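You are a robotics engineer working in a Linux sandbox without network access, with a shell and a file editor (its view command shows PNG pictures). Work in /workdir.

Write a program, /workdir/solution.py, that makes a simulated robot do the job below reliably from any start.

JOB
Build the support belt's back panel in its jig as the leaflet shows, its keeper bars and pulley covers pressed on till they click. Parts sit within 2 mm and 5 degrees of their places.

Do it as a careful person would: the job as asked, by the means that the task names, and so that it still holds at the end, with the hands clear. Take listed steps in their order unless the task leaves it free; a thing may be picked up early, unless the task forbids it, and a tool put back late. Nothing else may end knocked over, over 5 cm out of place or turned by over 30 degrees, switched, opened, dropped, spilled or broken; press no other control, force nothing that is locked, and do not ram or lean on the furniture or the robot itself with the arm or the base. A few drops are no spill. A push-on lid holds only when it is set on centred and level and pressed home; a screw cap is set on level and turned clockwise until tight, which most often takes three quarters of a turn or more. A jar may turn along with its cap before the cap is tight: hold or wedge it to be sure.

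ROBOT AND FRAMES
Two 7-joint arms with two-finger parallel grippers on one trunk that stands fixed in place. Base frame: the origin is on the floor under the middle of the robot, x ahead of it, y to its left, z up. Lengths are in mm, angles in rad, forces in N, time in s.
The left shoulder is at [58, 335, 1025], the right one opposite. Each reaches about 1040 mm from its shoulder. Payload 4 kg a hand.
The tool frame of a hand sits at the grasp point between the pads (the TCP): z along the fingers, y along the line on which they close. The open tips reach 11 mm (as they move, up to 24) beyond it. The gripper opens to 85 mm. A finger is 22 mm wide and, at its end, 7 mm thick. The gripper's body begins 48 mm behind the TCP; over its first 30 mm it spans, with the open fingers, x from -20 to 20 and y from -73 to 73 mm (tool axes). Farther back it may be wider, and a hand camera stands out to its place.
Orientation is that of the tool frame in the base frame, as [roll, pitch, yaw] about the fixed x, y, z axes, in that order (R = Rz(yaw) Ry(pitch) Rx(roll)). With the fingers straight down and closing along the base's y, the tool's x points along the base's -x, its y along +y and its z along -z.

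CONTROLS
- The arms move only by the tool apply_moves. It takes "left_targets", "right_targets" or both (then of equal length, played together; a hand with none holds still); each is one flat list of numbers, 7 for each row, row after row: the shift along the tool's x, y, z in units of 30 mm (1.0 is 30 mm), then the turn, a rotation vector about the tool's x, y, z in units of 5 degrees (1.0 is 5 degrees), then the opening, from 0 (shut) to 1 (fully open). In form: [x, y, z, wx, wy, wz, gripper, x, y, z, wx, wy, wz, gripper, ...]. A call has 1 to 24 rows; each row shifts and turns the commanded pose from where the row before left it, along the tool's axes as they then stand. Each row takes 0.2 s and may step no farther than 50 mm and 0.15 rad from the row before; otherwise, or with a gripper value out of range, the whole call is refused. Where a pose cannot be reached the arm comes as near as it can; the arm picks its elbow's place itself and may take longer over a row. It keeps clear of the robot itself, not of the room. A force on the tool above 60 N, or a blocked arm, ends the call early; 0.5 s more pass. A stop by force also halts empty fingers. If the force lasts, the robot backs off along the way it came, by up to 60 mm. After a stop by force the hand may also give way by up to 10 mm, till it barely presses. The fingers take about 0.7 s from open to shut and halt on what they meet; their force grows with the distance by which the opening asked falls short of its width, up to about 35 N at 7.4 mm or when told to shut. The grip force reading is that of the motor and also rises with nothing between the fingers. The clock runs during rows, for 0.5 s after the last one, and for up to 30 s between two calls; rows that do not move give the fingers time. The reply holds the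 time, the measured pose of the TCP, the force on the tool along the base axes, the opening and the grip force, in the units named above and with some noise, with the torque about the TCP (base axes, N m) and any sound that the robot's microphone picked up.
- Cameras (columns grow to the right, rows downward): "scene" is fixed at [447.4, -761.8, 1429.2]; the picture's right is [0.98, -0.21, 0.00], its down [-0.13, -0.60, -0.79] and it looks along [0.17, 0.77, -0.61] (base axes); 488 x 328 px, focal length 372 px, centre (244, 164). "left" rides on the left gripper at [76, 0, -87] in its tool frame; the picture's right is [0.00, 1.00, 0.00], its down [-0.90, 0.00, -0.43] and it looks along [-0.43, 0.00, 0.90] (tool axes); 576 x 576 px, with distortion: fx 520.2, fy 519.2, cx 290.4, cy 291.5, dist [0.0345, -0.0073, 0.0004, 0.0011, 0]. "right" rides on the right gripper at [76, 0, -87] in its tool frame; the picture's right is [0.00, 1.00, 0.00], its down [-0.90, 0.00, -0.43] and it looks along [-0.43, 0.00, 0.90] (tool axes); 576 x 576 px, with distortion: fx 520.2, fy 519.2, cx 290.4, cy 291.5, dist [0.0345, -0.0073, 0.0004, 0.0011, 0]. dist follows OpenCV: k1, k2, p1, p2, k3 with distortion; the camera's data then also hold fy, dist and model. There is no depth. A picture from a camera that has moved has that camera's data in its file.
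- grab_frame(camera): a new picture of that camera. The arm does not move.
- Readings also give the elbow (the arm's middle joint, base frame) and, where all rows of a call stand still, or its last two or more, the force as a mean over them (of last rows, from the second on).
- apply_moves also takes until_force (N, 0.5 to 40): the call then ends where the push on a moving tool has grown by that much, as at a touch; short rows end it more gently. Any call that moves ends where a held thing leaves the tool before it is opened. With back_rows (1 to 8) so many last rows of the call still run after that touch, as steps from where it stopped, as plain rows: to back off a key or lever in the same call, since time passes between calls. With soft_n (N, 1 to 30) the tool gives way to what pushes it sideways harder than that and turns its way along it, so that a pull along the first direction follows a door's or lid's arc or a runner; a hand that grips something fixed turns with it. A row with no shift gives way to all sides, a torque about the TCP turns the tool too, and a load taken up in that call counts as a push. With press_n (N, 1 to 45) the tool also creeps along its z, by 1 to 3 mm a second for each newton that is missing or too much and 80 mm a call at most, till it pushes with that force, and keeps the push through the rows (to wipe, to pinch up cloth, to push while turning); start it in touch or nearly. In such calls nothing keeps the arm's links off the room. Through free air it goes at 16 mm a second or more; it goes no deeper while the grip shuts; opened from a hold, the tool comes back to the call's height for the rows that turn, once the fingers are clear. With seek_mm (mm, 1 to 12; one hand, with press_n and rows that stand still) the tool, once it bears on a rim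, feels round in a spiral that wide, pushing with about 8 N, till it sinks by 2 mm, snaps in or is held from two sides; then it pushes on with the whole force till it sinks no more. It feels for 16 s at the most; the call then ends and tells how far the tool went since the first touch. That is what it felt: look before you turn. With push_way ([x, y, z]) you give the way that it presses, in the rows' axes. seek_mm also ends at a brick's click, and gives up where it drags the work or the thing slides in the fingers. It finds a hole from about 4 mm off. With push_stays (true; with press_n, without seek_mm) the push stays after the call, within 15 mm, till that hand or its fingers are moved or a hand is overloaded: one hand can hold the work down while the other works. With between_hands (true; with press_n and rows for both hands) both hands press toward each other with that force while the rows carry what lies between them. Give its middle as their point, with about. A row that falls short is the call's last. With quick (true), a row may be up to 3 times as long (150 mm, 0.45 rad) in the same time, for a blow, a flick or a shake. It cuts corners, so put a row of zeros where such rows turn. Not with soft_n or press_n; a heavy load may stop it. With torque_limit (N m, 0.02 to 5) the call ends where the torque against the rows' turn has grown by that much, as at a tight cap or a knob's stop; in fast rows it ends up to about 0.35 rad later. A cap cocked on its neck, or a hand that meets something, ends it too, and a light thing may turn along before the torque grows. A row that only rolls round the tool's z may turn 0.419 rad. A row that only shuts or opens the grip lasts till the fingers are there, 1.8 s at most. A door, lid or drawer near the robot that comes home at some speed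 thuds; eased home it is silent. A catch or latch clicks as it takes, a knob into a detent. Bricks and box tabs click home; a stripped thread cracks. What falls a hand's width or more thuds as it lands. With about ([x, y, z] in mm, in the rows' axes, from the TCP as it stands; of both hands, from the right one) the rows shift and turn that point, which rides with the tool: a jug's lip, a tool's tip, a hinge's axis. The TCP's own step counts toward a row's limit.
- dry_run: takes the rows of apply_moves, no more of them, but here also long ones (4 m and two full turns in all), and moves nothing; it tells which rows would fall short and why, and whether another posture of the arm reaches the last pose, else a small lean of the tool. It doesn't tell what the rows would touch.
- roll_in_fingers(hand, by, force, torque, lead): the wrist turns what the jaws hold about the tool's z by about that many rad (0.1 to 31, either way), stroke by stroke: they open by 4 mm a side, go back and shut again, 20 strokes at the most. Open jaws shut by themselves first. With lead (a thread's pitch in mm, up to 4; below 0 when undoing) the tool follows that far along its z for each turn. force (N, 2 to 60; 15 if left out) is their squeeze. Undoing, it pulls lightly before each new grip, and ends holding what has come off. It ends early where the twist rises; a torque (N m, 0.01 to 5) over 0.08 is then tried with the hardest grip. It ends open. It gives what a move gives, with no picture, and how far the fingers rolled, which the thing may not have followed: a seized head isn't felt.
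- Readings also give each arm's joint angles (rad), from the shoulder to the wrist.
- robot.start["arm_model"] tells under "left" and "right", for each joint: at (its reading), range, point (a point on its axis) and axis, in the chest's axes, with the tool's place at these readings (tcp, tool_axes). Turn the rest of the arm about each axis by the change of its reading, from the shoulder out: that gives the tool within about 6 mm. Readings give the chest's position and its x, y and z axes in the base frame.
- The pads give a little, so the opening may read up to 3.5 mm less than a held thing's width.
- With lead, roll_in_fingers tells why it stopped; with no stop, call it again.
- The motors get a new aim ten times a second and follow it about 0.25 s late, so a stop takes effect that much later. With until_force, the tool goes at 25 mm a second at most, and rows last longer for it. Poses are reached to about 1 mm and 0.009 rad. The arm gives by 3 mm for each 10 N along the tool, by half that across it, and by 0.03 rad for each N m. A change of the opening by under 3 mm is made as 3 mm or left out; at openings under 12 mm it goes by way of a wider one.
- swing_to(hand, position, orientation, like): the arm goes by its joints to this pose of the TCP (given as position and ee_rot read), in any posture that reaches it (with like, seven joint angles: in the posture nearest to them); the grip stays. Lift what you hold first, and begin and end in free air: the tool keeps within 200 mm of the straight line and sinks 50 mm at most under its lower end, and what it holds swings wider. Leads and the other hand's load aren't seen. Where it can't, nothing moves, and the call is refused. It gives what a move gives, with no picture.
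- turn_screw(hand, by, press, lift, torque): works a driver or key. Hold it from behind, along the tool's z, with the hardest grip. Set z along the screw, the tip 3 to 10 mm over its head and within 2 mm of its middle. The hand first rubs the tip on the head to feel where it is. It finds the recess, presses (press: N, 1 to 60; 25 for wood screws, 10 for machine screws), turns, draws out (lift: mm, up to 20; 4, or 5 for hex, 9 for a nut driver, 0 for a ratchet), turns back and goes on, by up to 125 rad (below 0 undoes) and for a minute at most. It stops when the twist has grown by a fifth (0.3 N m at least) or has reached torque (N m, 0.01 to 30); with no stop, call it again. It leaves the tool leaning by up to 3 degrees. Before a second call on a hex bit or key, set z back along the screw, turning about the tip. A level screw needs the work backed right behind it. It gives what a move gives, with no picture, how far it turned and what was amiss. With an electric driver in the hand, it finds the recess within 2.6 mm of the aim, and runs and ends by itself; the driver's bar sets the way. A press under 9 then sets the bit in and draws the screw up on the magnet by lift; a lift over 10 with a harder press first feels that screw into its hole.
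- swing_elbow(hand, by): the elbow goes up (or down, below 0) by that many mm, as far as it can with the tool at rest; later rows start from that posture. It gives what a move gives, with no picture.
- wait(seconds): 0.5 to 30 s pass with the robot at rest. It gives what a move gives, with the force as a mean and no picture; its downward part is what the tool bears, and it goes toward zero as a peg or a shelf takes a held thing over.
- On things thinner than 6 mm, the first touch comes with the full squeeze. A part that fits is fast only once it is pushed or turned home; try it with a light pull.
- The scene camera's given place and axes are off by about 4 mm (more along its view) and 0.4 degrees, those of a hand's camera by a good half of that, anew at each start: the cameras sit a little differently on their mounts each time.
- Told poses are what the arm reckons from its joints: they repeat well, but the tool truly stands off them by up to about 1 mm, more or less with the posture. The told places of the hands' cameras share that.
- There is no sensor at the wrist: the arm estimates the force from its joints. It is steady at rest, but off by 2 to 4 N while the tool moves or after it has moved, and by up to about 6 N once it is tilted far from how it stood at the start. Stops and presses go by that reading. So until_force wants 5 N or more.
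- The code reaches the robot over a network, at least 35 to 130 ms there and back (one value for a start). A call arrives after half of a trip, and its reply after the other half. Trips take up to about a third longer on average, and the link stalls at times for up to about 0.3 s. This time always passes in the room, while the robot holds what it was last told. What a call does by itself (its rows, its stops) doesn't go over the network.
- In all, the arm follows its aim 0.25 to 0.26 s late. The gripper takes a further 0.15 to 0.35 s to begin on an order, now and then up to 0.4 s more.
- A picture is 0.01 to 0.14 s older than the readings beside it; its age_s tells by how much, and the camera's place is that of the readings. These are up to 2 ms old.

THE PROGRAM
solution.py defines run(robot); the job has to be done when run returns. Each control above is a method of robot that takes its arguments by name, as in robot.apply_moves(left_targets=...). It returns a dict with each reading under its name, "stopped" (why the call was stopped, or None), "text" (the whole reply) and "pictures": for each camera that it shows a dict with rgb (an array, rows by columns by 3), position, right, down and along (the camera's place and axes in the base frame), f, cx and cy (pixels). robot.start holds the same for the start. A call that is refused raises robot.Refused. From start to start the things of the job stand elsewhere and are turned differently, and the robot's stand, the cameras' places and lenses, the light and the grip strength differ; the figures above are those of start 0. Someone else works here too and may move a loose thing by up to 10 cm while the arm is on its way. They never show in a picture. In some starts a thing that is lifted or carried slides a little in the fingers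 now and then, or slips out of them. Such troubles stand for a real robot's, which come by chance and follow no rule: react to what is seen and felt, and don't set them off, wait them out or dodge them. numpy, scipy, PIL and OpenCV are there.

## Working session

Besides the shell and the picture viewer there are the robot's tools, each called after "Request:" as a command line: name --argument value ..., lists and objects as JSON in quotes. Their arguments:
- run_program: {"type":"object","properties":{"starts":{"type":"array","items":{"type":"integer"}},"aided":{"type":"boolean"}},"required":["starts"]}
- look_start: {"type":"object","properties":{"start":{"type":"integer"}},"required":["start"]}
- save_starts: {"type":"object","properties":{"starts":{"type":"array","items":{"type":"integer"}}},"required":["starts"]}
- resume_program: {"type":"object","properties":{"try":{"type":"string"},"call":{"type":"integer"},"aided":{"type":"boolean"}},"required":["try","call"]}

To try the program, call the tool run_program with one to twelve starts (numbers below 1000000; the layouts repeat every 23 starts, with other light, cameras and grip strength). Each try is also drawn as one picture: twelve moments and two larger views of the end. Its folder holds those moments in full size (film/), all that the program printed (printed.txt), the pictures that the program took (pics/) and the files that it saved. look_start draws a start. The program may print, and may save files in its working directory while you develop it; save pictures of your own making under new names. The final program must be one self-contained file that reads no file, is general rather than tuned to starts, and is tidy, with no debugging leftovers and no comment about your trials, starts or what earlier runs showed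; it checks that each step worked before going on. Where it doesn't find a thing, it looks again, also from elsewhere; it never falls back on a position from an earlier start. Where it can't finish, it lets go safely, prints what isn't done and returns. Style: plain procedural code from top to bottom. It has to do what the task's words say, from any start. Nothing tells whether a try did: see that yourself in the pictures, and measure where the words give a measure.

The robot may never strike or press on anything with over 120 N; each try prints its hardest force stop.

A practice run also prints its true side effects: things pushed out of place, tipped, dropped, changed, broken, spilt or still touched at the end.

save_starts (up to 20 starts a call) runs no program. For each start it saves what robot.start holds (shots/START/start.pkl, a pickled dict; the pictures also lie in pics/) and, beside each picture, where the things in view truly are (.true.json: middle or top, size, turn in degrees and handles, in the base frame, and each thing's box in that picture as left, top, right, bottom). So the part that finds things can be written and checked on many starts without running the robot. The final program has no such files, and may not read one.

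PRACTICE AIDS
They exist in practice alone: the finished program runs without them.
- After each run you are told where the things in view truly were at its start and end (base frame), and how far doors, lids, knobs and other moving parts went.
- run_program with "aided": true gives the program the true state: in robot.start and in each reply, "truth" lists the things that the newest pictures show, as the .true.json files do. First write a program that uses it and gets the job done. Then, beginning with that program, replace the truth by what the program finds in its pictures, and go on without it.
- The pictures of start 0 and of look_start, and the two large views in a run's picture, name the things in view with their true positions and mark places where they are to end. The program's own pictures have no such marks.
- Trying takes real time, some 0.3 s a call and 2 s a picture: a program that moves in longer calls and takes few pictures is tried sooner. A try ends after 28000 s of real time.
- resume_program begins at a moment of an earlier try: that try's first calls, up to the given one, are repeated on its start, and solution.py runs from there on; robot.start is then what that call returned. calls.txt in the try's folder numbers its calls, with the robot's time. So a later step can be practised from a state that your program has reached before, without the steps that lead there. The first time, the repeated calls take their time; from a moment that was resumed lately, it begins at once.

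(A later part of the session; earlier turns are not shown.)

```bash
cd /workdir; cat src/a_core.py src/b_shapes.py
```

```text
"""Builds the support belt's back panel in its jig: stays, keeper bars, pulleys, covers.

Lengths are in mm. Poses are 4x4 matrices in the base frame. A part's frame has its origin in the
middle of its underside, x along the part and z up. The jig's frame has its origin in the middle of
its underside, y along its long side and x away from the robot.
"""
import functools
import itertools

import cv2
import numpy as np
from scipy.spatial.transform import Rotation

# ---------------------------------------------------------------- the robot

SHOULDER = {"left": np.array([60.0, 330.0, 1025.0]), "right": np.array([60.0, -330.0, 1025.0])}
SIDE = {"left": 1.0, "right": -1.0}
WRIST_TO_TCP = 309.5
REACH = 727.0                      # from the shoulder to the wrist
PARKED = np.array([-0.3, 0.25, 0.05, 1.9, -0.28, 0.6, 0.55])      # joint angles of an arm taken aside
FULL_GAP = 85.2
PAD_HALF_WIDTH = 11.0
PAD_THICKNESS = 7.0
CAMERA_LEAN = 25.5                 # with the tool leaning by so much, its camera looks straight down
FINGERS_DOWN = np.diag([-1.0, 1.0, -1.0])
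UP = np.array([0.0, 0.0, 1.0])

state = {}                         # what is known of the arms and of the bench


class Setback(Exception):
    """A step did not work out; it may be tried again."""


# ---------------------------------------------------------------- geometry

def pose(position=(0, 0, 0), rotation=None):
    matrix = np.eye(4)
    matrix[:3, 3] = position
    if rotation is not None:
        matrix[:3, :3] = rotation
    return matrix


@functools.lru_cache(maxsize=4096)
def turn(axis, degrees):
    return Rotation.from_euler(axis, degrees, degrees=True).as_matrix()


def spin(vector):
    return cv2.Rodrigues(np.asarray(vector, float))[0]


def spin_vector(rotation):
    return Rotation.from_matrix(rotation).as_rotvec()


def inverse(frame):
    return pose(-frame[:3, :3].T @ frame[:3, 3], frame[:3, :3].T)


def apply(frame, points):
    return np.asarray(points, float) @ frame[:3, :3].T + frame[:3, 3]


def shifted(frame, by):
    return pose(frame[:3, 3] + by, frame[:3, :3])


def unit(vectors):
    return vectors / np.maximum(np.linalg.norm(vectors, axis=-1, keepdims=True), 1e-9)


def bearing(vector):
    return np.degrees(np.arctan2(vector[1], vector[0]))


def wrapped(degrees, period=360.0):
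    return (degrees + period / 2) % period - period / 2


def tilt(frame):
    return np.degrees(np.arccos(np.clip(frame[2, 2], -1, 1)))


def rolled_over(frame):
    """By how many degrees a part has rolled over: 0 if it is upright, 90 on its side, 180 on its back."""
    return 0 if tilt(frame) < 60 else 90 if tilt(frame) < 120 else 180


def swing(start, end):
    """The shortest turn from one direction to another, as a rotation vector."""
    axis = np.cross(start, end)
    return unit(axis) * np.arctan2(np.linalg.norm(axis), start @ end)


def box_corners(x, y, z):
    return np.array([(a, b, c) for a in x for b in y for c in z], float)


def leaning(heading, lean, roll=0.0):
    """Tool axes with the camera toward `heading` and the fingers leaning that way, camera on top."""
    return turn("z", heading + 180) @ turn("y", lean) @ turn("x", roll) @ FINGERS_DOWN


def finger_length(gap):
    """How far the finger tips reach beyond the TCP; they swing on links of 57 mm."""
    return np.sqrt(57.0 ** 2 - (gap / 2 - 5.9) ** 2) - 32.8


def wrist(tool):
    return tool[:3, 3] - WRIST_TO_TCP * tool[:3, 2]


def outward(hand, point):
    return bearing(point - SHOULDER[hand])


def swing_and_heading(hand, tool):
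    """The tool's lean, as a rotation vector in its own axes, and its heading within the wrist's range."""
    lean = swing(-UP, tool[:3, 2])
    ahead = outward(hand, wrist(tool))
    return lean @ tool[:3, :3], ahead + wrapped(bearing(spin(-lean) @ tool[:3, 0]) - ahead)


def reachable(hand, tool, spare=0.0):
    distance = np.linalg.norm(wrist(tool) - SHOULDER[hand])
    twist = swing_and_heading(hand, tool)[1] - outward(hand, wrist(tool))
    return 300 < distance < REACH - spare and abs(twist) < 145


# ---------------------------------------------------------------- moving

def note(reply):
    """Keeps the readings of a reply, and whether a click was heard."""
    sounds = " ".join(line for line in reply.get("text", "").splitlines() if line.startswith("heard"))
    state["clicked"] |= "snap" in sounds or "click" in sounds
    state["clock"] = reply.get("clock")  #DEV
    if sounds: log("  ", sounds)  #DEV
    for hand in SIDE:
        arm = state[hand]
        axes = Rotation.from_euler("xyz", reply[hand + "_ee_rot"]).as_matrix()
        arm["tool"] = pose(reply[hand + "_position"], axes)
        arm["gap"] = reply[hand + "_finger_gap"]
        arm["force"] = np.array(reply[hand + "_force"])
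        arm["joints"] = np.array(reply[hand + "_joint angles"])


def wake(robot):
    state.clear()
    state.update(robot=robot, left={}, right={}, clicked=False, done=[], missed=[])
    note(robot.start)
    for hand in SIDE:
        arm = state[hand]
        arm.update(aim=arm["tool"].copy(), opening=FULL_GAP, mount_error=np.eye(4), held=None, things=[])
        arm["mount"] = inverse(arm["tool"]) @ told_camera(robot.start["pictures"][hand])


def path_poses(hand, goals, step):
    """Poses along straight legs through the goals; the lean turns with the heading, so a held part stays level."""
    arm = state[hand]
    lean, heading = swing_and_heading(hand, arm["aim"])
    last_joint = np.degrees(arm["joints"][6])
    by_joint = outward(hand, wrist(arm["aim"])) - SIDE[hand] * last_joint
    if abs(last_joint) > 120:
        heading = by_joint + wrapped(heading - by_joint)
    start = np.r_[arm["aim"][:3, 3], lean, heading]
    poses = []
    for goal in goals:
        lean, heading = swing_and_heading(hand, goal)
        end = np.r_[goal[:3, 3], lean, heading]
        change = end - start
        angle = np.linalg.norm(change[3:6]) + abs(np.radians(change[6]))
        count = int(np.ceil(max(np.linalg.norm(change[:3]) / step, angle / 0.14, 1)))
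        for share in np.arange(1, count + 1) / count:
            now = start + change * share
            poses.append(pose(now[:3], leaning(now[6], 0) @ spin(now[3:6])))
        start = end
    return poses


def move(hand, *goals, gap=None, step=40.0, rest=1, **options):
    """Moves the tool through the goals, or only its fingers; returns the reply."""
    arm = state[hand]
    if gap is not None:
        arm["opening"] = float(np.clip(gap, 0, FULL_GAP))
    poses = path_poses(hand, goals, step)
    poses += [poses[-1] if poses else arm["aim"]] * rest
    start = arm["aim"]
    for first in range(0, len(poses), 24):
        rows = []
        for target in poses[first:first + 24]:
            change = inverse(arm["aim"]) @ target
            rows += [*change[:3, 3] / 30, *np.degrees(spin_vector(change[:3, :3])) / 5, arm["opening"] / FULL_GAP]
            arm["aim"] = target
        reply = state["robot"].apply_moves(**{hand + "_targets": [float(v) for v in rows]}, **options)
        note(reply)
        if reply["stopped"]:
            break
    TRACE.append((state["clock"], hand, arm["tool"], arm["joints"], reply[hand + "_elbow"]))  #DEV
    if reply["stopped"] or np.linalg.norm(arm["tool"][:3, 3] - arm["aim"][:3, 3]) > 2.5: log("  move", hand, arm["tool"][:3, 3], "off", arm["tool"][:3, 3] - arm["aim"][:3, 3], (reply["stopped"] or "")[:90])  #DEV
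    if reply["stopped"]:
        arm["aim"] = nearest_on_path([start] + poses, arm["tool"][:3, 3])
    follow_readings(hand, min(0.25 + np.linalg.norm(arm["aim"][:3, 3] - start[:3, 3]) / 150, 0.8))
    return reply


def nearest_on_path(poses, point):
    """Where the commanded pose lies after a stop: on the path, as far along as the tool came."""
    between = [shifted(start, (end - start)[:3, 3] * share) for start, end in zip(poses, poses[1:]) for share in np.linspace(0, 1, 21)]
    return min(between, key=lambda frame: np.linalg.norm(frame[:3, 3] - point))


def follow_readings(hand, share):
    """Draws the remembered commanded pose toward the measured one, which scatters about it."""
    arm = state[hand]
    shift = arm["tool"][:3, 3] - arm["aim"][:3, 3]
    twist = spin_vector(arm["tool"][:3, :3] @ arm["aim"][:3, :3].T)
    lost = np.linalg.norm(twist) > 0.03
    if lost or np.linalg.norm(shift) > 4:
        share = 1.0
    arm["aim"] = pose(arm["aim"][:3, 3] + share * shift, spin(twist * (1.0 if lost else 0.15)) @ arm["aim"][:3, :3])


def arrived(hand, goal):
    return np.linalg.norm(state[hand]["tool"][:3, 3] - goal[:3, 3]) < 3


def tool_at(hand, joints):
    """The tool pose at these joint angles, by the arm's model."""
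    start = state["robot"].start
    model = start["arm_model"][hand]
    frame = pose(model["tcp"], np.transpose(model["tool_axes"]))
    for point, axis, change in list(zip(model["point"], model["axis"], joints - model["at"]))[::-1]:
        frame = pose(point, spin(change * np.array(axis))) @ shifted(frame, np.negative(point))
    return pose(start["chest position"], np.transpose(start["chest axes"])) @ frame


def is_twisted(hand):
    """Whether the shoulder or the wrist has flipped over, so that a joint will soon meet its stop."""
    joints = state[hand]["joints"]
    return joints[1] < 0 or joints[5] < 0


def park(hand):
    """Takes a hand aside, and there swings a twisted arm back into its plain posture, hop by hop."""
    arm, robot = state[hand], state["robot"]
    move(hand, pose((540, 450 * SIDE[hand], 980), leaning(0, 25)))
    farthest = np.abs(arm["joints"] - PARKED).max()
    if is_twisted(hand) or farthest > 1.5:
        log("UNWIND", arm["joints"])  #DEV
        for joints in np.linspace(arm["joints"], PARKED, max(int(farthest / 0.5), 4) + 2)[1:]:
            tool = tool_at(hand, joints)
            angles = Rotation.from_matrix(tool[:3, :3]).as_euler("xyz")
            try:
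                note(robot.swing_to(hand=hand, position=tool[:3, 3].tolist(), orientation=angles.tolist(), like=joints.tolist()))
            except robot.Refused:
                log("REFUSED", joints)  #DEV
                continue
            arm["aim"] = arm["tool"].copy()
            log("  hop", arm["joints"], arm["tool"][:3, 3])  #DEV


def told_camera(picture):
    axes = np.stack([picture["right"], picture["down"], picture["along"]], axis=1)
    return pose(picture["position"], Rotation.from_matrix(axes).as_matrix())


def viewpoint(hand, target, distance, heading=None, lean=CAMERA_LEAN):
    """The tool pose whose camera looks at the target; it leans further where that is out of reach."""
    mount = state[hand]["mount"]
    heading = outward(hand, target) if heading is None else heading
    for more in np.arange(0, 31, 3):
        axes = leaning(heading, lean + more)
        tool = pose(target - axes @ (mount[:3, 3] + distance * mount[:3, 2]), axes)
        if reachable(hand, tool):
            break
    return tool


# ---------------------------------------------------------------- the shapes of things
# A shape is a table of points on a thing's edges. Each row holds the point, the normals of the two
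# faces that meet there, a mix of red, green and blue that is stronger on the thing than beside it,
# and the breadth of the second face. An edge whose second face has no breadth shows only from above.

AT, TOP, FLANK, TINT, WALL = slice(0, 3), slice(3, 6), slice(6, 9), slice(9, 12), 12
ANY = (0.0, 0.0, 0.0)
BRIGHT = (0.33, 0.34, 0.33)
DARK = (0.0, -1.0, 0.0)
WHITE = (0.4, -0.5, 0.9)
YELLOW = (0.4, 0.3, -0.7)
PURPLE = (0.4, -0.8, 0.4)
TEAL = (-0.8, 0.4, 0.4)
GREEN = (-0.8, 0.6, 0.0)
PALE_GREEN = (-0.9, 0.5, 0.4)
STRIP = 1.6                        # the thickness of a stay


def edge(start, end, top, flank, tint, wall, spacing=4.0):
    start, end = np.array(start, float), np.array(end, float)
    count = max(int(round(np.linalg.norm(end - start) / spacing)), 1)
    shares = (np.arange(count) + 0.5) / count
    return np.array([[*start + share * (end - start), *top, *flank, *tint, wall] for share in shares])


def rim(corners, height, tint, wall=0.0, spacing=4.0):
    """The edges along a line of corners that runs anticlockwise round a level face."""
    rows = []
    for (ax, ay), (bx, by) in zip(corners, corners[1:]):
        flank = unit(np.array([by - ay, ax - bx, 0.0]))
        rows.append(edge((ax, ay, height), (bx, by, height), UP, flank, tint, wall, spacing))
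        if wall:
            rows.append(edge((ax, ay, height - wall), (bx, by, height - wall), -UP, flank, tint, wall, spacing))
    return np.vstack(rows)


def rectangle(x0, x1, y0, y1):
    return [(x0, y0), (x1, y0), (x1, y1), (x0, y1), (x0, y0)]


def circle(x, y, radius, count):
    """Corners whose chords touch the circle; a count below zero makes it a hole."""
    angles = np.sign(count) * np.linspace(0, 2 * np.pi, abs(count) + 1)
    radius /= np.cos(np.pi / count)
    return list(zip(x + radius * np.cos(angles), y + radius * np.sin(angles)))


def mirrored(rows, *axes):
    for axis in axes:
        twin = rows.copy()
        twin[:, [axis, axis + 3, axis + 6]] *= -1
        rows = np.vstack([rows, twin])
    return rows


def plate_with_holes(length, width, height, tint, pitch, bore):
    body = rim(rectangle(-length / 2, length / 2, -width / 2, width / 2), height, tint, height, 3.0)
    return np.vstack([body, mirrored(rim(circle(pitch, 0, bore / 2, -12), height, tint), 0)])


def arch(x):
    """The height of a stay's upper face at a place along it."""
    return np.interp(np.abs(x), (0, 8, 16, 24, 32, 40, 48, 57), (14.5, 14, 12.5, 10.4, 8.1, 6.1, 4.7, 3.8))


def stay_shape(width, tint):
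    half, tip = width / 2 - 0.4, width / 2 + 0.05
    rows = [rim([(57.5, -tip), (75.2, -tip), (75.2, tip), (57.5, tip)], 3.1, tint, 3.1, 2.5)]
    for x in np.arange(0, 56, 4.0):
        start, end = np.array([x, half, arch(x)]), np.array([x + 4, half, arch(x + 4)])
        top = unit(np.cross(end - start, (0, 1, 0)))
        upper = edge(start, end, top, (0, 1, 0), ANY, STRIP)
        lower = edge(start - STRIP * top, end - STRIP * top, -top, (0, 1, 0), ANY, STRIP)
        rows.append(mirrored(np.vstack([upper, lower]), 1))
    return mirrored(np.vstack(rows), 0)


def pulley_shape():
    return np.vstack([rim(circle(0, 0, 12.1, 32), 9.0, WHITE, 9.0), rim(circle(0, 0, 3.2, -10), 9.0, WHITE)])


def standing_pulley_shape():
    """A pulley that stands on its rim, with y up, shows the upper arcs and the ends of its two flanges."""
    arc = np.array([(x, y, 0) for x, y in circle(0, 0, 12, 28)[2:13]])
    rows = [edge(start + z * UP, end + z * UP, unit(start + end), out * UP, tint, 0) for start, end in zip(arc, arc[1:])
            for z, out, tint in ((0, -1, WHITE), (2.2, 1, BRIGHT), (6.8, -1, BRIGHT), (9, 1, WHITE))]
    ends = [edge((12, 0, z), (12, 0, z + 2.2), (0, 1, 0), (1, 0, 0), WHITE, 0, 0.7) for z in (0, 6.8)]
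    return np.vstack([*rows, mirrored(np.vstack(ends), 0)])


def shell_shape():
    outline = rim([(85.3, 0), (85.3, 36)], 13.4, DARK), rim([(82.85, 93.4), (52.3, 132.35)], 13.7, DARK)
    slit = rim([(0, 131.7), (24, 131.7)], 14.4, BRIGHT), rim([(24, 128.7), (0, 128.7)], 14.4, BRIGHT)
    blocks = [rim(corners, 18.1, BRIGHT, spacing=3.0) for corners in (
        [(75, 9.05), (60.7, 9.05), (60.7, 0)],
        [(75, 46.5), (60.7, 46.5), (60.7, 29.05), (75, 29.05)],
        [(75, 81.6), (60.7, 81.6), (60.7, 61.6), (75, 61.6)])]
    return mirrored(np.vstack([*outline, *slit, *blocks]), 0, 1)


def jig_shape():
    plate = rim([(105, 0), (105, 152)], 9.3, GREEN, spacing=6.0), rim([(102, 154.9), (0, 154.9)], 9.4, GREEN, spacing=6.0)
    stops = (rim(rectangle(86, 97.7, 40.3, 79.8), 16.2, WHITE),
             rim([(0, 136.1), (29.7, 136.1), (29.7, 147.9), (0, 147.9)], 16.0, WHITE))
    return np.vstack([mirrored(np.vstack([*plate, *stops]), 0, 1), shell_shape()])


def board_shape(length, width):
    return rim(rectangle(-length / 2, length / 2, -width / 2, width / 2), 8.0, PALE_GREEN, 8.0, 8.0)


SIZE = {"wide stay": (150, 18, 15), "narrow stay": (150, 13, 15), "keeper bar": (164, 18, 9),
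        "pulley": (24, 24, 9), "cover": (80, 32, 8), "stay board": (300, 230, 8), "pulley board": (280, 200, 8),
        "jig": (210, 310, 10)}
SHAPE = {"wide stay": stay_shape(18, WHITE), "narrow stay": stay_shape(13, YELLOW),
         "keeper bar": plate_with_holes(164, 18, 9, PURPLE, 73, 6.9), "pulley": pulley_shape(),
         "cover": plate_with_holes(80, 32, 8, TEAL, 22, 5.8), "stay board": board_shape(300, 230),
         "pulley board": board_shape(280, 200), "jig": jig_shape(), "shell": shell_shape(),
         "standing pulley": standing_pulley_shape()}


def shape_of(kind, frame):
    """The edges by which a part is seen: of one that lies on its side, those of the upper side."""
    if rolled_over(frame) != 90:
        return SHAPE[kind]
    if kind == "pulley":
        return SHAPE["standing pulley"]
    length, width, height = SIZE[kind]
    up = np.array([0, np.sign(frame[2, 1]), 0])
    rows = SHAPE[kind][SHAPE[kind][:, FLANK] @ up > 0.99]
    along = np.column_stack([rows[:, AT], rows[:, FLANK], rows[:, TOP], rows[:, TINT], np.zeros(len(rows))])
    corner = (length / 2, 0, 0) + up * width / 2
    end = edge(corner, corner + UP * (3.1 if kind in STAYS else height), up, (1, 0, 0), rows[0, TINT], 0, 0.8)
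    return np.vstack([along, mirrored(end, 0)])


def bodies_of(kind):
    """A thing as a few convex bodies, for keeping the fingers off it."""
    length, width, height = SIZE[kind]
    sides = (-width / 2, width / 2)
    if kind == "pulley":
        return [np.array([(x, y, z) for x, y in circle(0, 0, 12, 12) for z in (0, height)])]
    if kind in STAYS:
        cuts = (-75, *range(-54, -17, 6), *range(18, 55, 6), 75)
        return [box_corners((a, b), sides, (0, arch(np.clip(0, a, b)) + 0.5)) for a, b in zip(cuts, cuts[1:])]
    bodies = [box_corners((-length / 2, length / 2), sides, (0, height))]
    if kind == "jig":
        quarter = [((0, 86), (0, 136), 14), ((61, 79), (0, 82), 18), ((66, 72), (70, 76), 26), ((19, 25), (105, 111), 31),
                   ((0, 4), (101, 115), 24), ((86, 98), (40, 80), 16), ((0, 30), (136, 148), 16)]
        bodies += [box_corners(x, y, (0, top)) * (a, b, 1) for x, y, top in quarter for a in (1, -1) for b in (1, -1)]
    return bodies


# ---------------------------------------------------------------- the job

STAYS = ("wide stay", "narrow stay")
BOARD = {"left": "stay board", "right": "pulley board"}
KINDS = {"left": ("wide stay", "narrow stay", "keeper bar"), "right": ("pulley", "cover")}
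CLICKS = ("keeper bar", "cover")
# The height in the jig at which a part first meets its slot, posts or pins.
ENTRY = {"wide stay": 18.0, "narrow stay": 18.0, "keeper bar": 26.0, "pulley": 31.0, "cover": 31.0}
# The leaflet's steps in their order: what goes where in the jig's frame.
STEPS = [("wide stay", pose((0, -19, 14))), ("wide stay", pose((0, 19, 14))),
         ("narrow stay", pose((0, -54, 14))), ("narrow stay", pose((0, 54, 14))),
         ("keeper bar", pose((69, 0, 18), turn("z", 90))), ("keeper bar", pose((-69, 0, 18), turn("z", 90))),
         ("pulley", pose((22, 108, 15))), ("pulley", pose((-22, 108, 15))),
         ("pulley", pose((22, -108, 15))), ("pulley", pose((-22, -108, 15))),
         ("cover", pose((0, 108, 24.5))), ("cover", pose((0, -108, 24.5)))]
```

```bash
cd /workdir; cat src/c_vision.py src/d_find.py
```

```text
# ---------------------------------------------------------------- seeing

def camera(view):
    return view["told"] @ state[view["hand"]]["mount_error"]


def project(view, points):
    """Where points of the base frame show in a view, in pixels."""
    local = apply(inverse(camera(view)), points)
    depth = np.maximum(local[..., 2], 5.0)
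    x, y = np.clip(local[..., 0] / depth, -1.5, 1.5), np.clip(local[..., 1] / depth, -1.5, 1.5)
    k1, k2, p1, p2, k3 = view["dist"]
    r2 = x * x + y * y
    gain = 1 + r2 * (k1 + r2 * (k2 + r2 * k3))
    bent = x * gain + 2 * p1 * x * y + p2 * (r2 + 2 * x * x), y * gain + p1 * (r2 + 2 * y * y) + 2 * p2 * x * y
    return np.stack(bent, axis=-1) * view["focal"] + view["centre"]


def lookup(image, pixels, outside=None):
    pixels = np.asarray(pixels, np.float32)
    border = cv2.BORDER_REPLICATE if outside is None else cv2.BORDER_CONSTANT
    return cv2.remap(image, pixels[..., 0], pixels[..., 1], cv2.INTER_LINEAR, borderMode=border, borderValue=outside or 0)


def blot(view, mask, corners):
    """Clears the mask where a convex body shows."""
    hull = cv2.convexHull(np.round(project(view, corners)).astype(np.int32))
    cv2.fillConvexPoly(mask, hull, 0)


def finger_bodies(gap):
    """Corners of the pads and their links in the tool frame, as convex bodies."""
    tip, half = finger_length(gap), gap / 2
    pad = box_corners((-11, 11), (half, half + PAD_THICKNESS), (tip - 37.5, tip))
    back = np.vstack([box_corners((-8, 8), (half + 4, half + 14), (tip - 8,)),
                      box_corners((-14, 14), (half + 4, half + 22), (tip - 45,))])
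    link = np.vstack([box_corners((-19, 19), (half - 1, half + 24), (tip - 42,)),
                      box_corners((-19, 19), (4, 68), (-62,))])
    return [body * (1, sign, 1) for body in (pad, back, link) for sign in (1, -1)]


def make_view(hand, picture):
    tool = state[hand]["tool"]
    view = {"hand": hand, "tool": tool, "told": tool @ state[hand]["mount"],
            "focal": np.array([picture["f"], picture.get("fy", picture["f"])]),
            "centre": np.array([picture["cx"], picture["cy"]]), "dist": picture.get("dist", np.zeros(5)),
            "image": cv2.GaussianBlur(picture["rgb"].astype(np.float32), (0, 0), 0.8)}
    clear = np.ones(picture["rgb"].shape[:2], np.uint8)
    for body in finger_bodies(state[hand]["gap"]):
        blot(view, clear, apply(view["tool"], body))
    view["clear"] = cv2.erode(clear, np.ones((11, 11), np.uint8), borderValue=0)
    return view


def look(hand):
    return make_view(hand, state["robot"].grab_frame(camera=hand)["pictures"][hand])


def shown_edges(view, shape, frame):
    """The edge points that face a view: their rows of the shape, their pixels, normals and tints."""
    sight = apply(inverse(frame), camera(view)[:3, 3]) - shape[:, AT]
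    scale = view["focal"][0] / np.sum(sight * sight, axis=1)
    top_pixels = np.sum(sight * shape[:, TOP], axis=1) * scale * 20.0
    wall_pixels = np.sum(sight * shape[:, FLANK], axis=1) * scale * shape[:, WALL]
    pixels = project(view, apply(frame, shape[:, AT]))
    along = project(view, apply(frame, shape[:, AT] + 0.5 * np.cross(shape[:, TOP], shape[:, FLANK]))) - pixels
    away = np.where((top_pixels > 4)[:, None], shape[:, FLANK], shape[:, TOP])
    normals = unit(along[:, ::-1] * (1, -1))
    normals *= np.sign(np.sum((project(view, apply(frame, shape[:, AT] + 0.5 * away)) - pixels) * normals, axis=1))[:, None]
    tints = np.where((np.minimum(top_pixels, wall_pixels) > 6)[:, None], 0.0, shape[:, TINT])
    shown = (np.maximum(top_pixels, wall_pixels) > 4) & (lookup(view["clear"], pixels[None], outside=0)[0] > 0)
    return shape[shown], pixels[shown], normals[shown], tints[shown]


def edge_offsets(view, pixels, normals, tints, reach):
    """How far along its normal each edge shows in the picture, and how plainly, from 0 to 1."""
    steps = np.arange(-reach - 1.5, reach + 1.6, 0.5)
    lines = pixels[:, None] + normals[:, None] * steps[:, None]
    aside = normals[:, None, ::-1] * (1, -1)
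    colours = sum(lookup(view["image"], lines + aside * by) for by in (-1.5, 0, 1.5)) / 3
    fall = colours[:, :-2] - colours[:, 2:]
    slope = np.where(tints.any(axis=1)[:, None], np.einsum("nsc,nc->ns", fall, tints), np.linalg.norm(fall, axis=2) * 0.5)
    before, middle, after = slope[:, :-2], slope[:, 1:-1], slope[:, 2:]
    peak = np.where((middle >= before) & (middle > after), np.maximum(middle, 0), 0)
    rows, best = np.arange(len(pixels)), np.argmax(np.sqrt(peak) * np.exp(-(steps[2:-2] / reach) ** 2), axis=1)
    bend = np.minimum(before - 2 * middle + after, -1e-6)[rows, best]
    offsets = steps[2:-2][best] + 0.25 * np.clip((before - after)[rows, best] / bend, -1, 1)
    return offsets, peak[rows, best] ** 2 / (peak[rows, best] ** 2 + 3.0 ** 2)


def pixel_rates(view, frame, points, pixels, normals):
    """How the edges move along their normals as the thing, and as the camera, shifts and turns."""
    places = apply(frame, points)
    rates = np.stack([np.sum((project(view, places + 0.01 * axis) - pixels) * normals, axis=1) / 0.01
                      for axis in np.eye(3)], axis=1)
    on_thing, on_camera = rates @ frame[:3, :3], rates @ camera(view)[:3, :3]
    seen = apply(inverse(camera(view)), places)
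    return np.hstack([on_thing, np.cross(points, on_thing)]), -np.hstack([on_camera, np.cross(seen, on_camera)])


def twist_of(frame):
    return np.r_[frame[:3, 3], spin_vector(frame[:3, :3])]


def firmness(spread):
    """Weights for shifts and turns that are expected within so many mm and degrees."""
    return 1 / np.r_[spread[:3], np.radians(spread[3:])] ** 2


def fit(shape, guess, views, spread, reaches=(9, 6, 4, 2.5, 2), calibrate=False):
    """Lays a shape's edges onto the views; returns its pose and the share of its edges that show.

    `spread` tells how far off the guess may be. Each view may be a little off its told place, and
    with `calibrate` the camera's seat on the hand is found as well.
    """
    frame, arm = guess.copy(), state[views[0]["hand"]]
    views = [dict(view) for view in views]
    told = [view["told"] for view in views]
    mount = firmness((2.5, 2.5, 6, 0.4, 0.4, 0.4) if calibrate else (1e-4,) * 6)
    jitter = firmness((0.25, 0.25, 0.25, 0.03, 0.03, 0.03) if len(views) > 1 else (1e-4,) * 6)
    prior = np.concatenate([firmness(spread), mount, *[jitter] * len(views)])
    support = 0.0
    for reach in reaches:
        blocks, offsets, plainness = [], [], []
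        for index, view in enumerate(views):
            rows, pixels, normals, tints = shown_edges(view, shape, frame)
            if len(rows):
                block = np.zeros((len(rows), len(prior)))
                block[:, :6], block[:, 6:12] = pixel_rates(view, frame, rows[:, AT], pixels, normals)
                block[:, 12 + 6 * index:18 + 6 * index] = block[:, 6:12]
                found = edge_offsets(view, pixels, normals, tints, reach)
                blocks.append(block), offsets.append(found[0]), plainness.append(found[1])
        if sum(map(len, blocks)) < 15:
            return frame, 0.0
        rates, offsets, plainness = np.vstack(blocks), np.concatenate(offsets), np.concatenate(plainness)
        drift = np.concatenate([twist_of(inverse(guess) @ frame), twist_of(arm["mount_error"]) * calibrate,
                                *[twist_of(inverse(start) @ view["told"]) for start, view in zip(told, views)]])
        change = np.zeros(len(prior))
        for leeway in reach * np.array([1.0, 0.6, 0.4, 0.3, 0.3]):
            weights = plainness / (1 + ((offsets - rates @ change) / leeway) ** 2) ** 2 / (0.4 * reach) ** 2
            change = np.linalg.solve((rates.T * weights) @ rates + np.diag(prior), rates.T @ (weights * offsets) - prior * drift)
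        nudges = [pose(part[:3], spin(part[3:])) for part in change.reshape(-1, 6)]
        frame = frame @ nudges[0]
        if calibrate:
            arm["mount_error"] = arm["mount_error"] @ nudges[1]
        for view, nudge in zip(views, nudges[2:]):
            view["told"] = view["told"] @ nudge
        support = np.mean(plainness * np.exp(-((offsets - rates @ change) / 1.2) ** 2))
    return frame, support


def edge_strengths(view, grid, height, tint, cell):
    """For 24 directions, how plainly an edge shows near each point of a level grid, from 0 to 255."""
    pixels = project(view, np.dstack([*grid, np.full(grid[0].shape, height)]))
    blur = 0.5 * cell * view["focal"][0] / (camera(view)[2, 3] - height)
    level = lookup(cv2.GaussianBlur(view["image"], (0, 0), blur), pixels)
    level = (level @ np.array(tint, np.float32))[..., None] if any(tint) else level * np.float32(0.5)
    fall_x, fall_y = (-slope for slope in np.gradient(level, axis=(0, 1)))
    total = np.sum(fall_x ** 2 + fall_y ** 2, axis=2) + 3.5 ** 2
    hidden = lookup(view["clear"], pixels, outside=0) == 0
    strengths = []
    for angle in np.radians(np.arange(0, 360, 15)):
        fall = fall_x * np.float32(np.cos(angle)) + fall_y * np.float32(np.sin(angle))
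        share = np.sum((np.maximum(fall, 0) if any(tint) else fall) ** 2, axis=2) / total
        strength = cv2.dilate((255 * share ** 2).astype(np.uint8), np.ones((2, 2), np.uint8))
        strengths.append(np.where(hidden, np.uint8(60), strength))
    return strengths


def propose(view, shape, resting, count, headings=(-90, 90), near=None, within=330.0):
    """The likeliest poses of a shape that lies on a level face as `resting` does, best first."""
    points = apply(resting, shape[:, AT])
    top, flank = shape[:, TOP] @ resting[:3, :3].T, shape[:, FLANK] @ resting[:3, :3].T
    upper = np.flatnonzero(np.maximum(top[:, 2], flank[:, 2]) > 0.7)
    upper = upper[np.linspace(0, len(upper) - 1, min(len(upper), 90)).astype(int)]
    normals = np.where((top[:, 2] > 0.7)[:, None], flank, top)[upper]
    points, tints = points[upper], [tuple(tint) for tint in shape[upper, TINT]]
    radius = np.linalg.norm(points[:, :2], axis=1).max()
    cell = max(radius / 55, 1.0)
    if near is None:
        eye = camera(view)
        near = eye[:3, 3] + eye[:3, 2] * (resting[2, 3] - eye[2, 3]) / eye[2, 2]
    inner, border = int(within / cell), int(radius / cell) + 2
    steps = np.arange(-inner - border, inner + border + 1) * cell
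    grid = np.meshgrid(near[0] + steps, near[1] + steps, indexing="ij")
    lowest = points[:, 2].min()
    layers = [(lowest + 4 * round((z - lowest) / 4), tint) for z, tint in zip(points[:, 2], tints)]
    strengths = {layer: edge_strengths(view, grid, *layer, cell) for layer in set(layers)}
    size = 2 * inner + 1
    best, best_heading = np.zeros((size, size), np.uint16), np.zeros((size, size))
    for heading in np.arange(*headings, np.degrees(1.6 * cell / radius)):
        rotation = turn("z", heading)
        corners = np.round(points @ rotation.T / cell).astype(int) + border
        directions = np.round(bearing((normals @ rotation.T).T) / 15).astype(int) % 24
        score = np.zeros((size, size), np.uint16)
        for (i, j, _), direction, layer in zip(corners, directions, layers):
            score += strengths[layer][direction][i:i + size, j:j + size]
        best_heading[score > best] = heading
        best = np.maximum(best, score)
    found = []
    for _ in range(count):
        i, j = np.unravel_index(np.argmax(best), best.shape)
        place = near[0] + (i - inner) * cell, near[1] + (j - inner) * cell, 0
        found.append((pose(place, turn("z", best_heading[i, j])) @ resting, best[i, j] / 255 / len(points)))
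        cv2.ellipse(best, (int(j), int(i)), (int(0.6 * radius / cell) + 6, int(10 / cell) + 2), 90 - best_heading[i, j], 0, 360, 0, -1)
    return found


# ---------------------------------------------------------------- finding things

LEVEL = 0.01                       # a spread in degrees that keeps a fit level
BENCH_MIDDLE = np.array([720.0, 0.0, 740.0])       # where the search for the jig begins
# What may be mistaken for a hand's parts, in the jig's frame: the leaflet, and the jig's white stops for stays.
LEAFLET = box_corners((170, 500), (-270, 270), (0,))
LOOKALIKES = {"left": [LEAFLET] + [box_corners((side * 84, side * 108), (-84, 84), (10, 16)) for side in (1, -1)],
              "right": [LEAFLET]}


def upright(frame):
    """The same level pose, with x pointing away from the robot."""
    return pose(frame[:3, 3], turn("z", wrapped(bearing(frame[:3, 0]), 180)))


def middle(kind, frame):
    return apply(frame, (0, 0, SIZE[kind][2] / 2))


def blot_held(view):
    """Hides what the hand holds from the search for other things."""
    held = state[view["hand"]]["held"]
    view = dict(view, clear=view["clear"].copy())
    if held:
        length, width, height = SIZE[held["kind"]]
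        corners = box_corners((-length / 2 - 3, length / 2 + 3), (-width / 2 - 2, width / 2 + 2), (0, height))
        blot(view, view["clear"], apply(view["tool"] @ held["pose"], corners))
    return view


def find_jig(hand, around, heights):
    """Searches the bench for the jig from above, from one place after another."""
    for aside in ((0, 0), (-80, 160), (-80, -160), (60, 0), (-80, 320 * SIDE[hand])):
        move(hand, viewpoint(hand, around + (*aside, 0), 450))
        view = blot_held(look(hand))
        found = [propose(view, SHAPE["jig"], pose((0, 0, height)), 1)[0] for height in heights]
        guess, score = max(found, key=lambda entry: entry[1])
        jig, support = fit(SHAPE["jig"], guess, [view], (10, 10, 20, LEVEL, LEVEL, 3))
        if score > 0.5 and support > 0.5:
            return upright(jig), view
    raise Setback("the jig was not found")


def shell_in(views, spread=2.0):
    """The pose of the shell, which has play in the jig, or None if it is not where it was."""
    arm = state[views[0]["hand"]]
    views = [blot_held(view) for view in views]
    for view in views:
        for kind, seat in state["done"]:
            for body in bodies_of(kind):
                blot(view, view["clear"], apply(arm["jig"] @ seat, body * (1.02, 1.15, 1)))
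    guess = upright(pose((*arm["jig"][:2, 3], arm["table"]), arm["jig"][:3, :3]))
    jig, support = fit(SHAPE["jig"], guess, views, (spread, spread, 0.6, 0.1, 0.1, spread / 2), (6 * spread, 4 * spread, 5, 3))
    shell, shell_support = fit(SHAPE["shell"], jig, views, (1, 1, 0.5, 0.1, 0.1, 0.5), (5, 3, 2.5, 2))
    if max(support, shell_support) < 0.5:
        return None
    arm["jig"] = shell
    return shell


def refind_jig(hand):
    arm = state[hand]
    arm["jig"] = find_jig(hand, arm["jig"][:3, 3], [arm["table"]])[0]
    arm["jig"][2, 3] = arm["table"]


def coloured_right(kind, view, frame):
    """Whether a part's upper face has the colour of its kind; a stay's is told by its tips."""
    length, width, _ = SIZE[kind]
    spots = [(a * length * (0.44 if kind in STAYS else 0.3), b * width * 0.15, 3 if kind in STAYS else 8.5)
             for a in (-1.08, -0.92, 0.92, 1.08) for b in (-1, 1)]
    if rolled_over(frame) == 90:
        spots = [(x, np.sign(frame[2, 1]) * width / 2, z / 2) for x, _, z in spots]
    pixels = project(view, apply(frame, spots))[None]
    colours = lookup(view["image"], pixels)[0][lookup(view["clear"], pixels, outside=0)[0] > 0]
    if not len(colours):
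        return False
    colour = np.median(colours, axis=0)
    hue = colour / max(colour.mean(), 1)
    if kind in ("wide stay", "pulley"):
        return np.ptp(hue) < 0.3 and colour.mean() > 100
    return hue @ {"narrow stay": YELLOW, "keeper bar": PURPLE, "cover": TEAL}[kind] > (0.12 if kind == "keeper bar" else 0.22)


def lying(kind, level, roll):
    """How a part so rolled over rests on a level, and the headings that look different."""
    _, width, height = SIZE[kind]
    if roll == 90:
        return pose((0, height / 2, level + width / 2), turn("x", 90)), (0, 360)
    return pose((0, 0, level + height * (roll == 180)), turn("x", roll)), (0, 1) if kind == "pulley" else (-90, 90)


def is_mounted(hand, kind, frame):
    for done_kind, seat in state["done"]:
        offset = apply(inverse(state[hand]["jig"] @ seat), middle(kind, frame))
        if (done_kind == kind or kind in STAYS and done_kind in STAYS) and np.hypot(offset[0] / 4, offset[1]) < 9:
            return True
    return False


def survey(hand, target):
    """Looks down on the bench and notes the board and the loose parts there; returns those that show."""
    arm = state[hand]
    move(hand, viewpoint(hand, target, 520, 0), gap=FULL_GAP)
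    if is_twisted(hand):
        park(hand)
        move(hand, viewpoint(hand, target, 520, 0))
    view = look(hand)
    for lookalike in LOOKALIKES[hand]:
        blot(view, view["clear"], apply(arm["jig"], lookalike))
    found = []
    for kind in KINDS[hand]:
        for on_side in (False, True):
            resting, headings = lying(kind, arm["table"] + (4 if on_side else 8), 90 * on_side)
            for guess, score in propose(view, shape_of(kind, resting), resting, 8 if kind == "pulley" else 5, headings):
                frame, support = fit(shape_of(kind, guess), guess, [view], (3, 3, 2, 3, 1, 3), (4, 3, 2))
                if score > 0.55 and coloured_right(kind, view, frame) and not is_mounted(hand, kind, frame):
                    found.append({"kind": kind, "pose": frame, "score": (score + support) / 2 - 0.1 * on_side})
    things = []
    for thing in sorted(found, key=lambda entry: -entry["score"]):
        if thing["score"] > 0.5 and not any(overlap(thing, other) for other in things):
            things.append(thing)
    guess, score = propose(view, SHAPE[BOARD[hand]], pose((0, 0, arm["table"])), 1, near=target, within=150)[0]
    if score > 0.6 and np.linalg.norm((guess - arm["jig"])[:2, 3]) > 190:
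        arm["board"] = fit(SHAPE[BOARD[hand]], guess, [view], (5, 5, 0.3, LEVEL, LEVEL, 2))[0]
    unseen = [thing for thing in arm["things"] if not any(overlap(thing, other) for other in things)
              and not lookup(view["clear"], project(view, apply(thing["pose"], SHAPE[thing["kind"]][:, AT]))[None], 0).all()]
    arm["things"] = things + unseen
    return things


def overlap(thing, other):
    """Whether two sightings lie along each other so closely that they are of one thing."""
    length, width, _ = SIZE[other["kind"]]
    offset = middle(thing["kind"], thing["pose"]) - middle(other["kind"], other["pose"])
    along, across, _ = np.abs(offset @ turn("z", bearing(other["pose"][:3, 0])))
    parallel = other["kind"] == "pulley" or abs(thing["pose"][:3, 0] @ other["pose"][:3, 0]) > 0.9
    return parallel and along < 0.7 * length and across < width / 2 + 7


def uppermost(hand, part):
    """The loose thing that lies over a part, or else the part itself."""
    length, width, height = SIZE[part["kind"]]
    face = box_corners(np.linspace(-length / 2, length / 2, 40), np.linspace(-width / 2, width / 2, 5), (height,))
    if part["kind"] in STAYS:
        face[:, 2] = arch(face[:, 0])
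    for thing in state[hand]["things"]:
        length, width, height = SIZE[thing["kind"]]
        x, y, z = apply(inverse(thing["pose"]) @ part["pose"], face).T
        beneath = (abs(x) < length / 2) & (abs(y) < width / 2 - 2) & (z < (arch(x) if thing["kind"] in STAYS else height) - 2)
        if thing is not part and thing.get("measured") and rolled_over(thing["pose"]) == 0 and beneath.sum() > 2:
            return thing
    return part


def two_views(hand, kind, frame):
    """Two close views of a part, from either side of it."""
    target = middle(kind, frame)
    across = bearing(frame[:3, 0]) if kind != "pulley" else outward(hand, target)
    views = []
    for sign in (1, -1):
        aside = sign * 40 * turn("z", across)[:, 1]
        move(hand, viewpoint(hand, target + aside, 200 + SIZE[kind][0] / 4), gap=FULL_GAP)
        views.append(look(hand))
    return views


def measure(views, kind, rough, within=14.0):
    """The exact pose of a part that is roughly known, tilted or not, and how well it fits."""
    length, _, height = SIZE[kind]
    on_side = rolled_over(rough) == 90
    table, near = state[views[0]["hand"]]["table"], middle(kind, rough)
    heading = bearing(rough[:3, 0]) + 180 * (on_side and rough[2, 1] < 0)
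    pitch = np.degrees(np.arcsin(min(13 / length, 0.55)))
    tilts = [(0, 0)] + [(roll, slope) for roll in (0, 32, -32) for slope in (0, pitch, -pitch) if roll or slope]
    centre = pose((0, 0, height / 2))
    fits = []
    for roll in (0, 90) if kind == "pulley" else (90,) if on_side else (0, 180) if kind in STAYS else (0,):
        changes = ([pose((along, 0, 0)) for along in (0, 4, -4, 8, -8)] if roll == 90 else
                   [centre @ pose(rotation=turn("xy", angles)) @ inverse(centre) for angles in tilts])
        found = []
        for level in table + np.array([0, 8, 16, 26]):
            resting, headings = lying(kind, level, roll)
            headings = headings if kind == "pulley" else (heading - 9, heading + 9)
            found += propose(views[0], shape_of(kind, resting), resting, 1, headings, near, within)
        for rank, (guess, _) in enumerate(sorted(found, key=lambda entry: -entry[1])):
            for change in changes if rank < 2 else changes[:1]:
                start = guess @ change
                fits.append(fit(shape_of(kind, start), start, views, (4, 4, 5, 2 if roll == 90 else 15, 15, 5)))
                if fits[-1][1] > 0.82:
                    return fits[-1]
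        frame, support = max(fits, key=lambda entry: entry[1])
        if support > 0.66:
            break
    return frame, support + 0.15 * (on_side and kind in STAYS)


def settled(hand, kind, frame):
    """A part that is seen to lie flat on the table or on a board lies exactly so; a tilted pulley's y points uphill."""
    length, _, height = SIZE[kind]
    for level in state[hand]["table"] + np.array([0.0, 8.0]):
        if tilt(frame) < 4 and abs(frame[2, 0]) * length < 2 and abs(frame[2, 3] - level) < 3:
            return pose((*apply(frame, (0, 0, height))[:2], level), turn("z", bearing(frame[:3, 0])))
    return frame @ pose(rotation=turn("z", bearing(frame[2, :2]) - 90)) if kind == "pulley" else frame


def inspect(hand, part):
    """Measures a part and its neighbours from close by; tells whether it really is there."""
    arm = state[hand]
    views = two_views(hand, part["kind"], part["pose"])
    frame, support = measure(views, part["kind"], part["pose"])
    if support < 0.58 or not -4 < middle(part["kind"], frame)[2] - arm["table"] < 50:
        return False
    part["pose"] = settled(hand, part["kind"], frame)
    for thing in arm["things"]:
        reach = 60 + (SIZE[thing["kind"]][0] + SIZE[part["kind"]][0]) / 4
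        if thing is not part and np.linalg.norm((thing["pose"] - frame)[:2, 3]) < reach:
            better, support = measure(views, thing["kind"], thing["pose"], 8.0)
            if support > (0.65 if rolled_over(better) == rolled_over(thing["pose"]) else 0.8):
                thing.update(pose=better, measured=True)
    if "board" in arm:
        board, support = fit(SHAPE[BOARD[hand]], arm["board"], views, (1.5, 1.5, 0.3, LEVEL, LEVEL, 0.5), (6, 4, 3))
        if support > 0.6:
            arm["board"] = board
    return coloured_right(part["kind"], views[0], frame) or coloured_right(part["kind"], views[1], frame)
```

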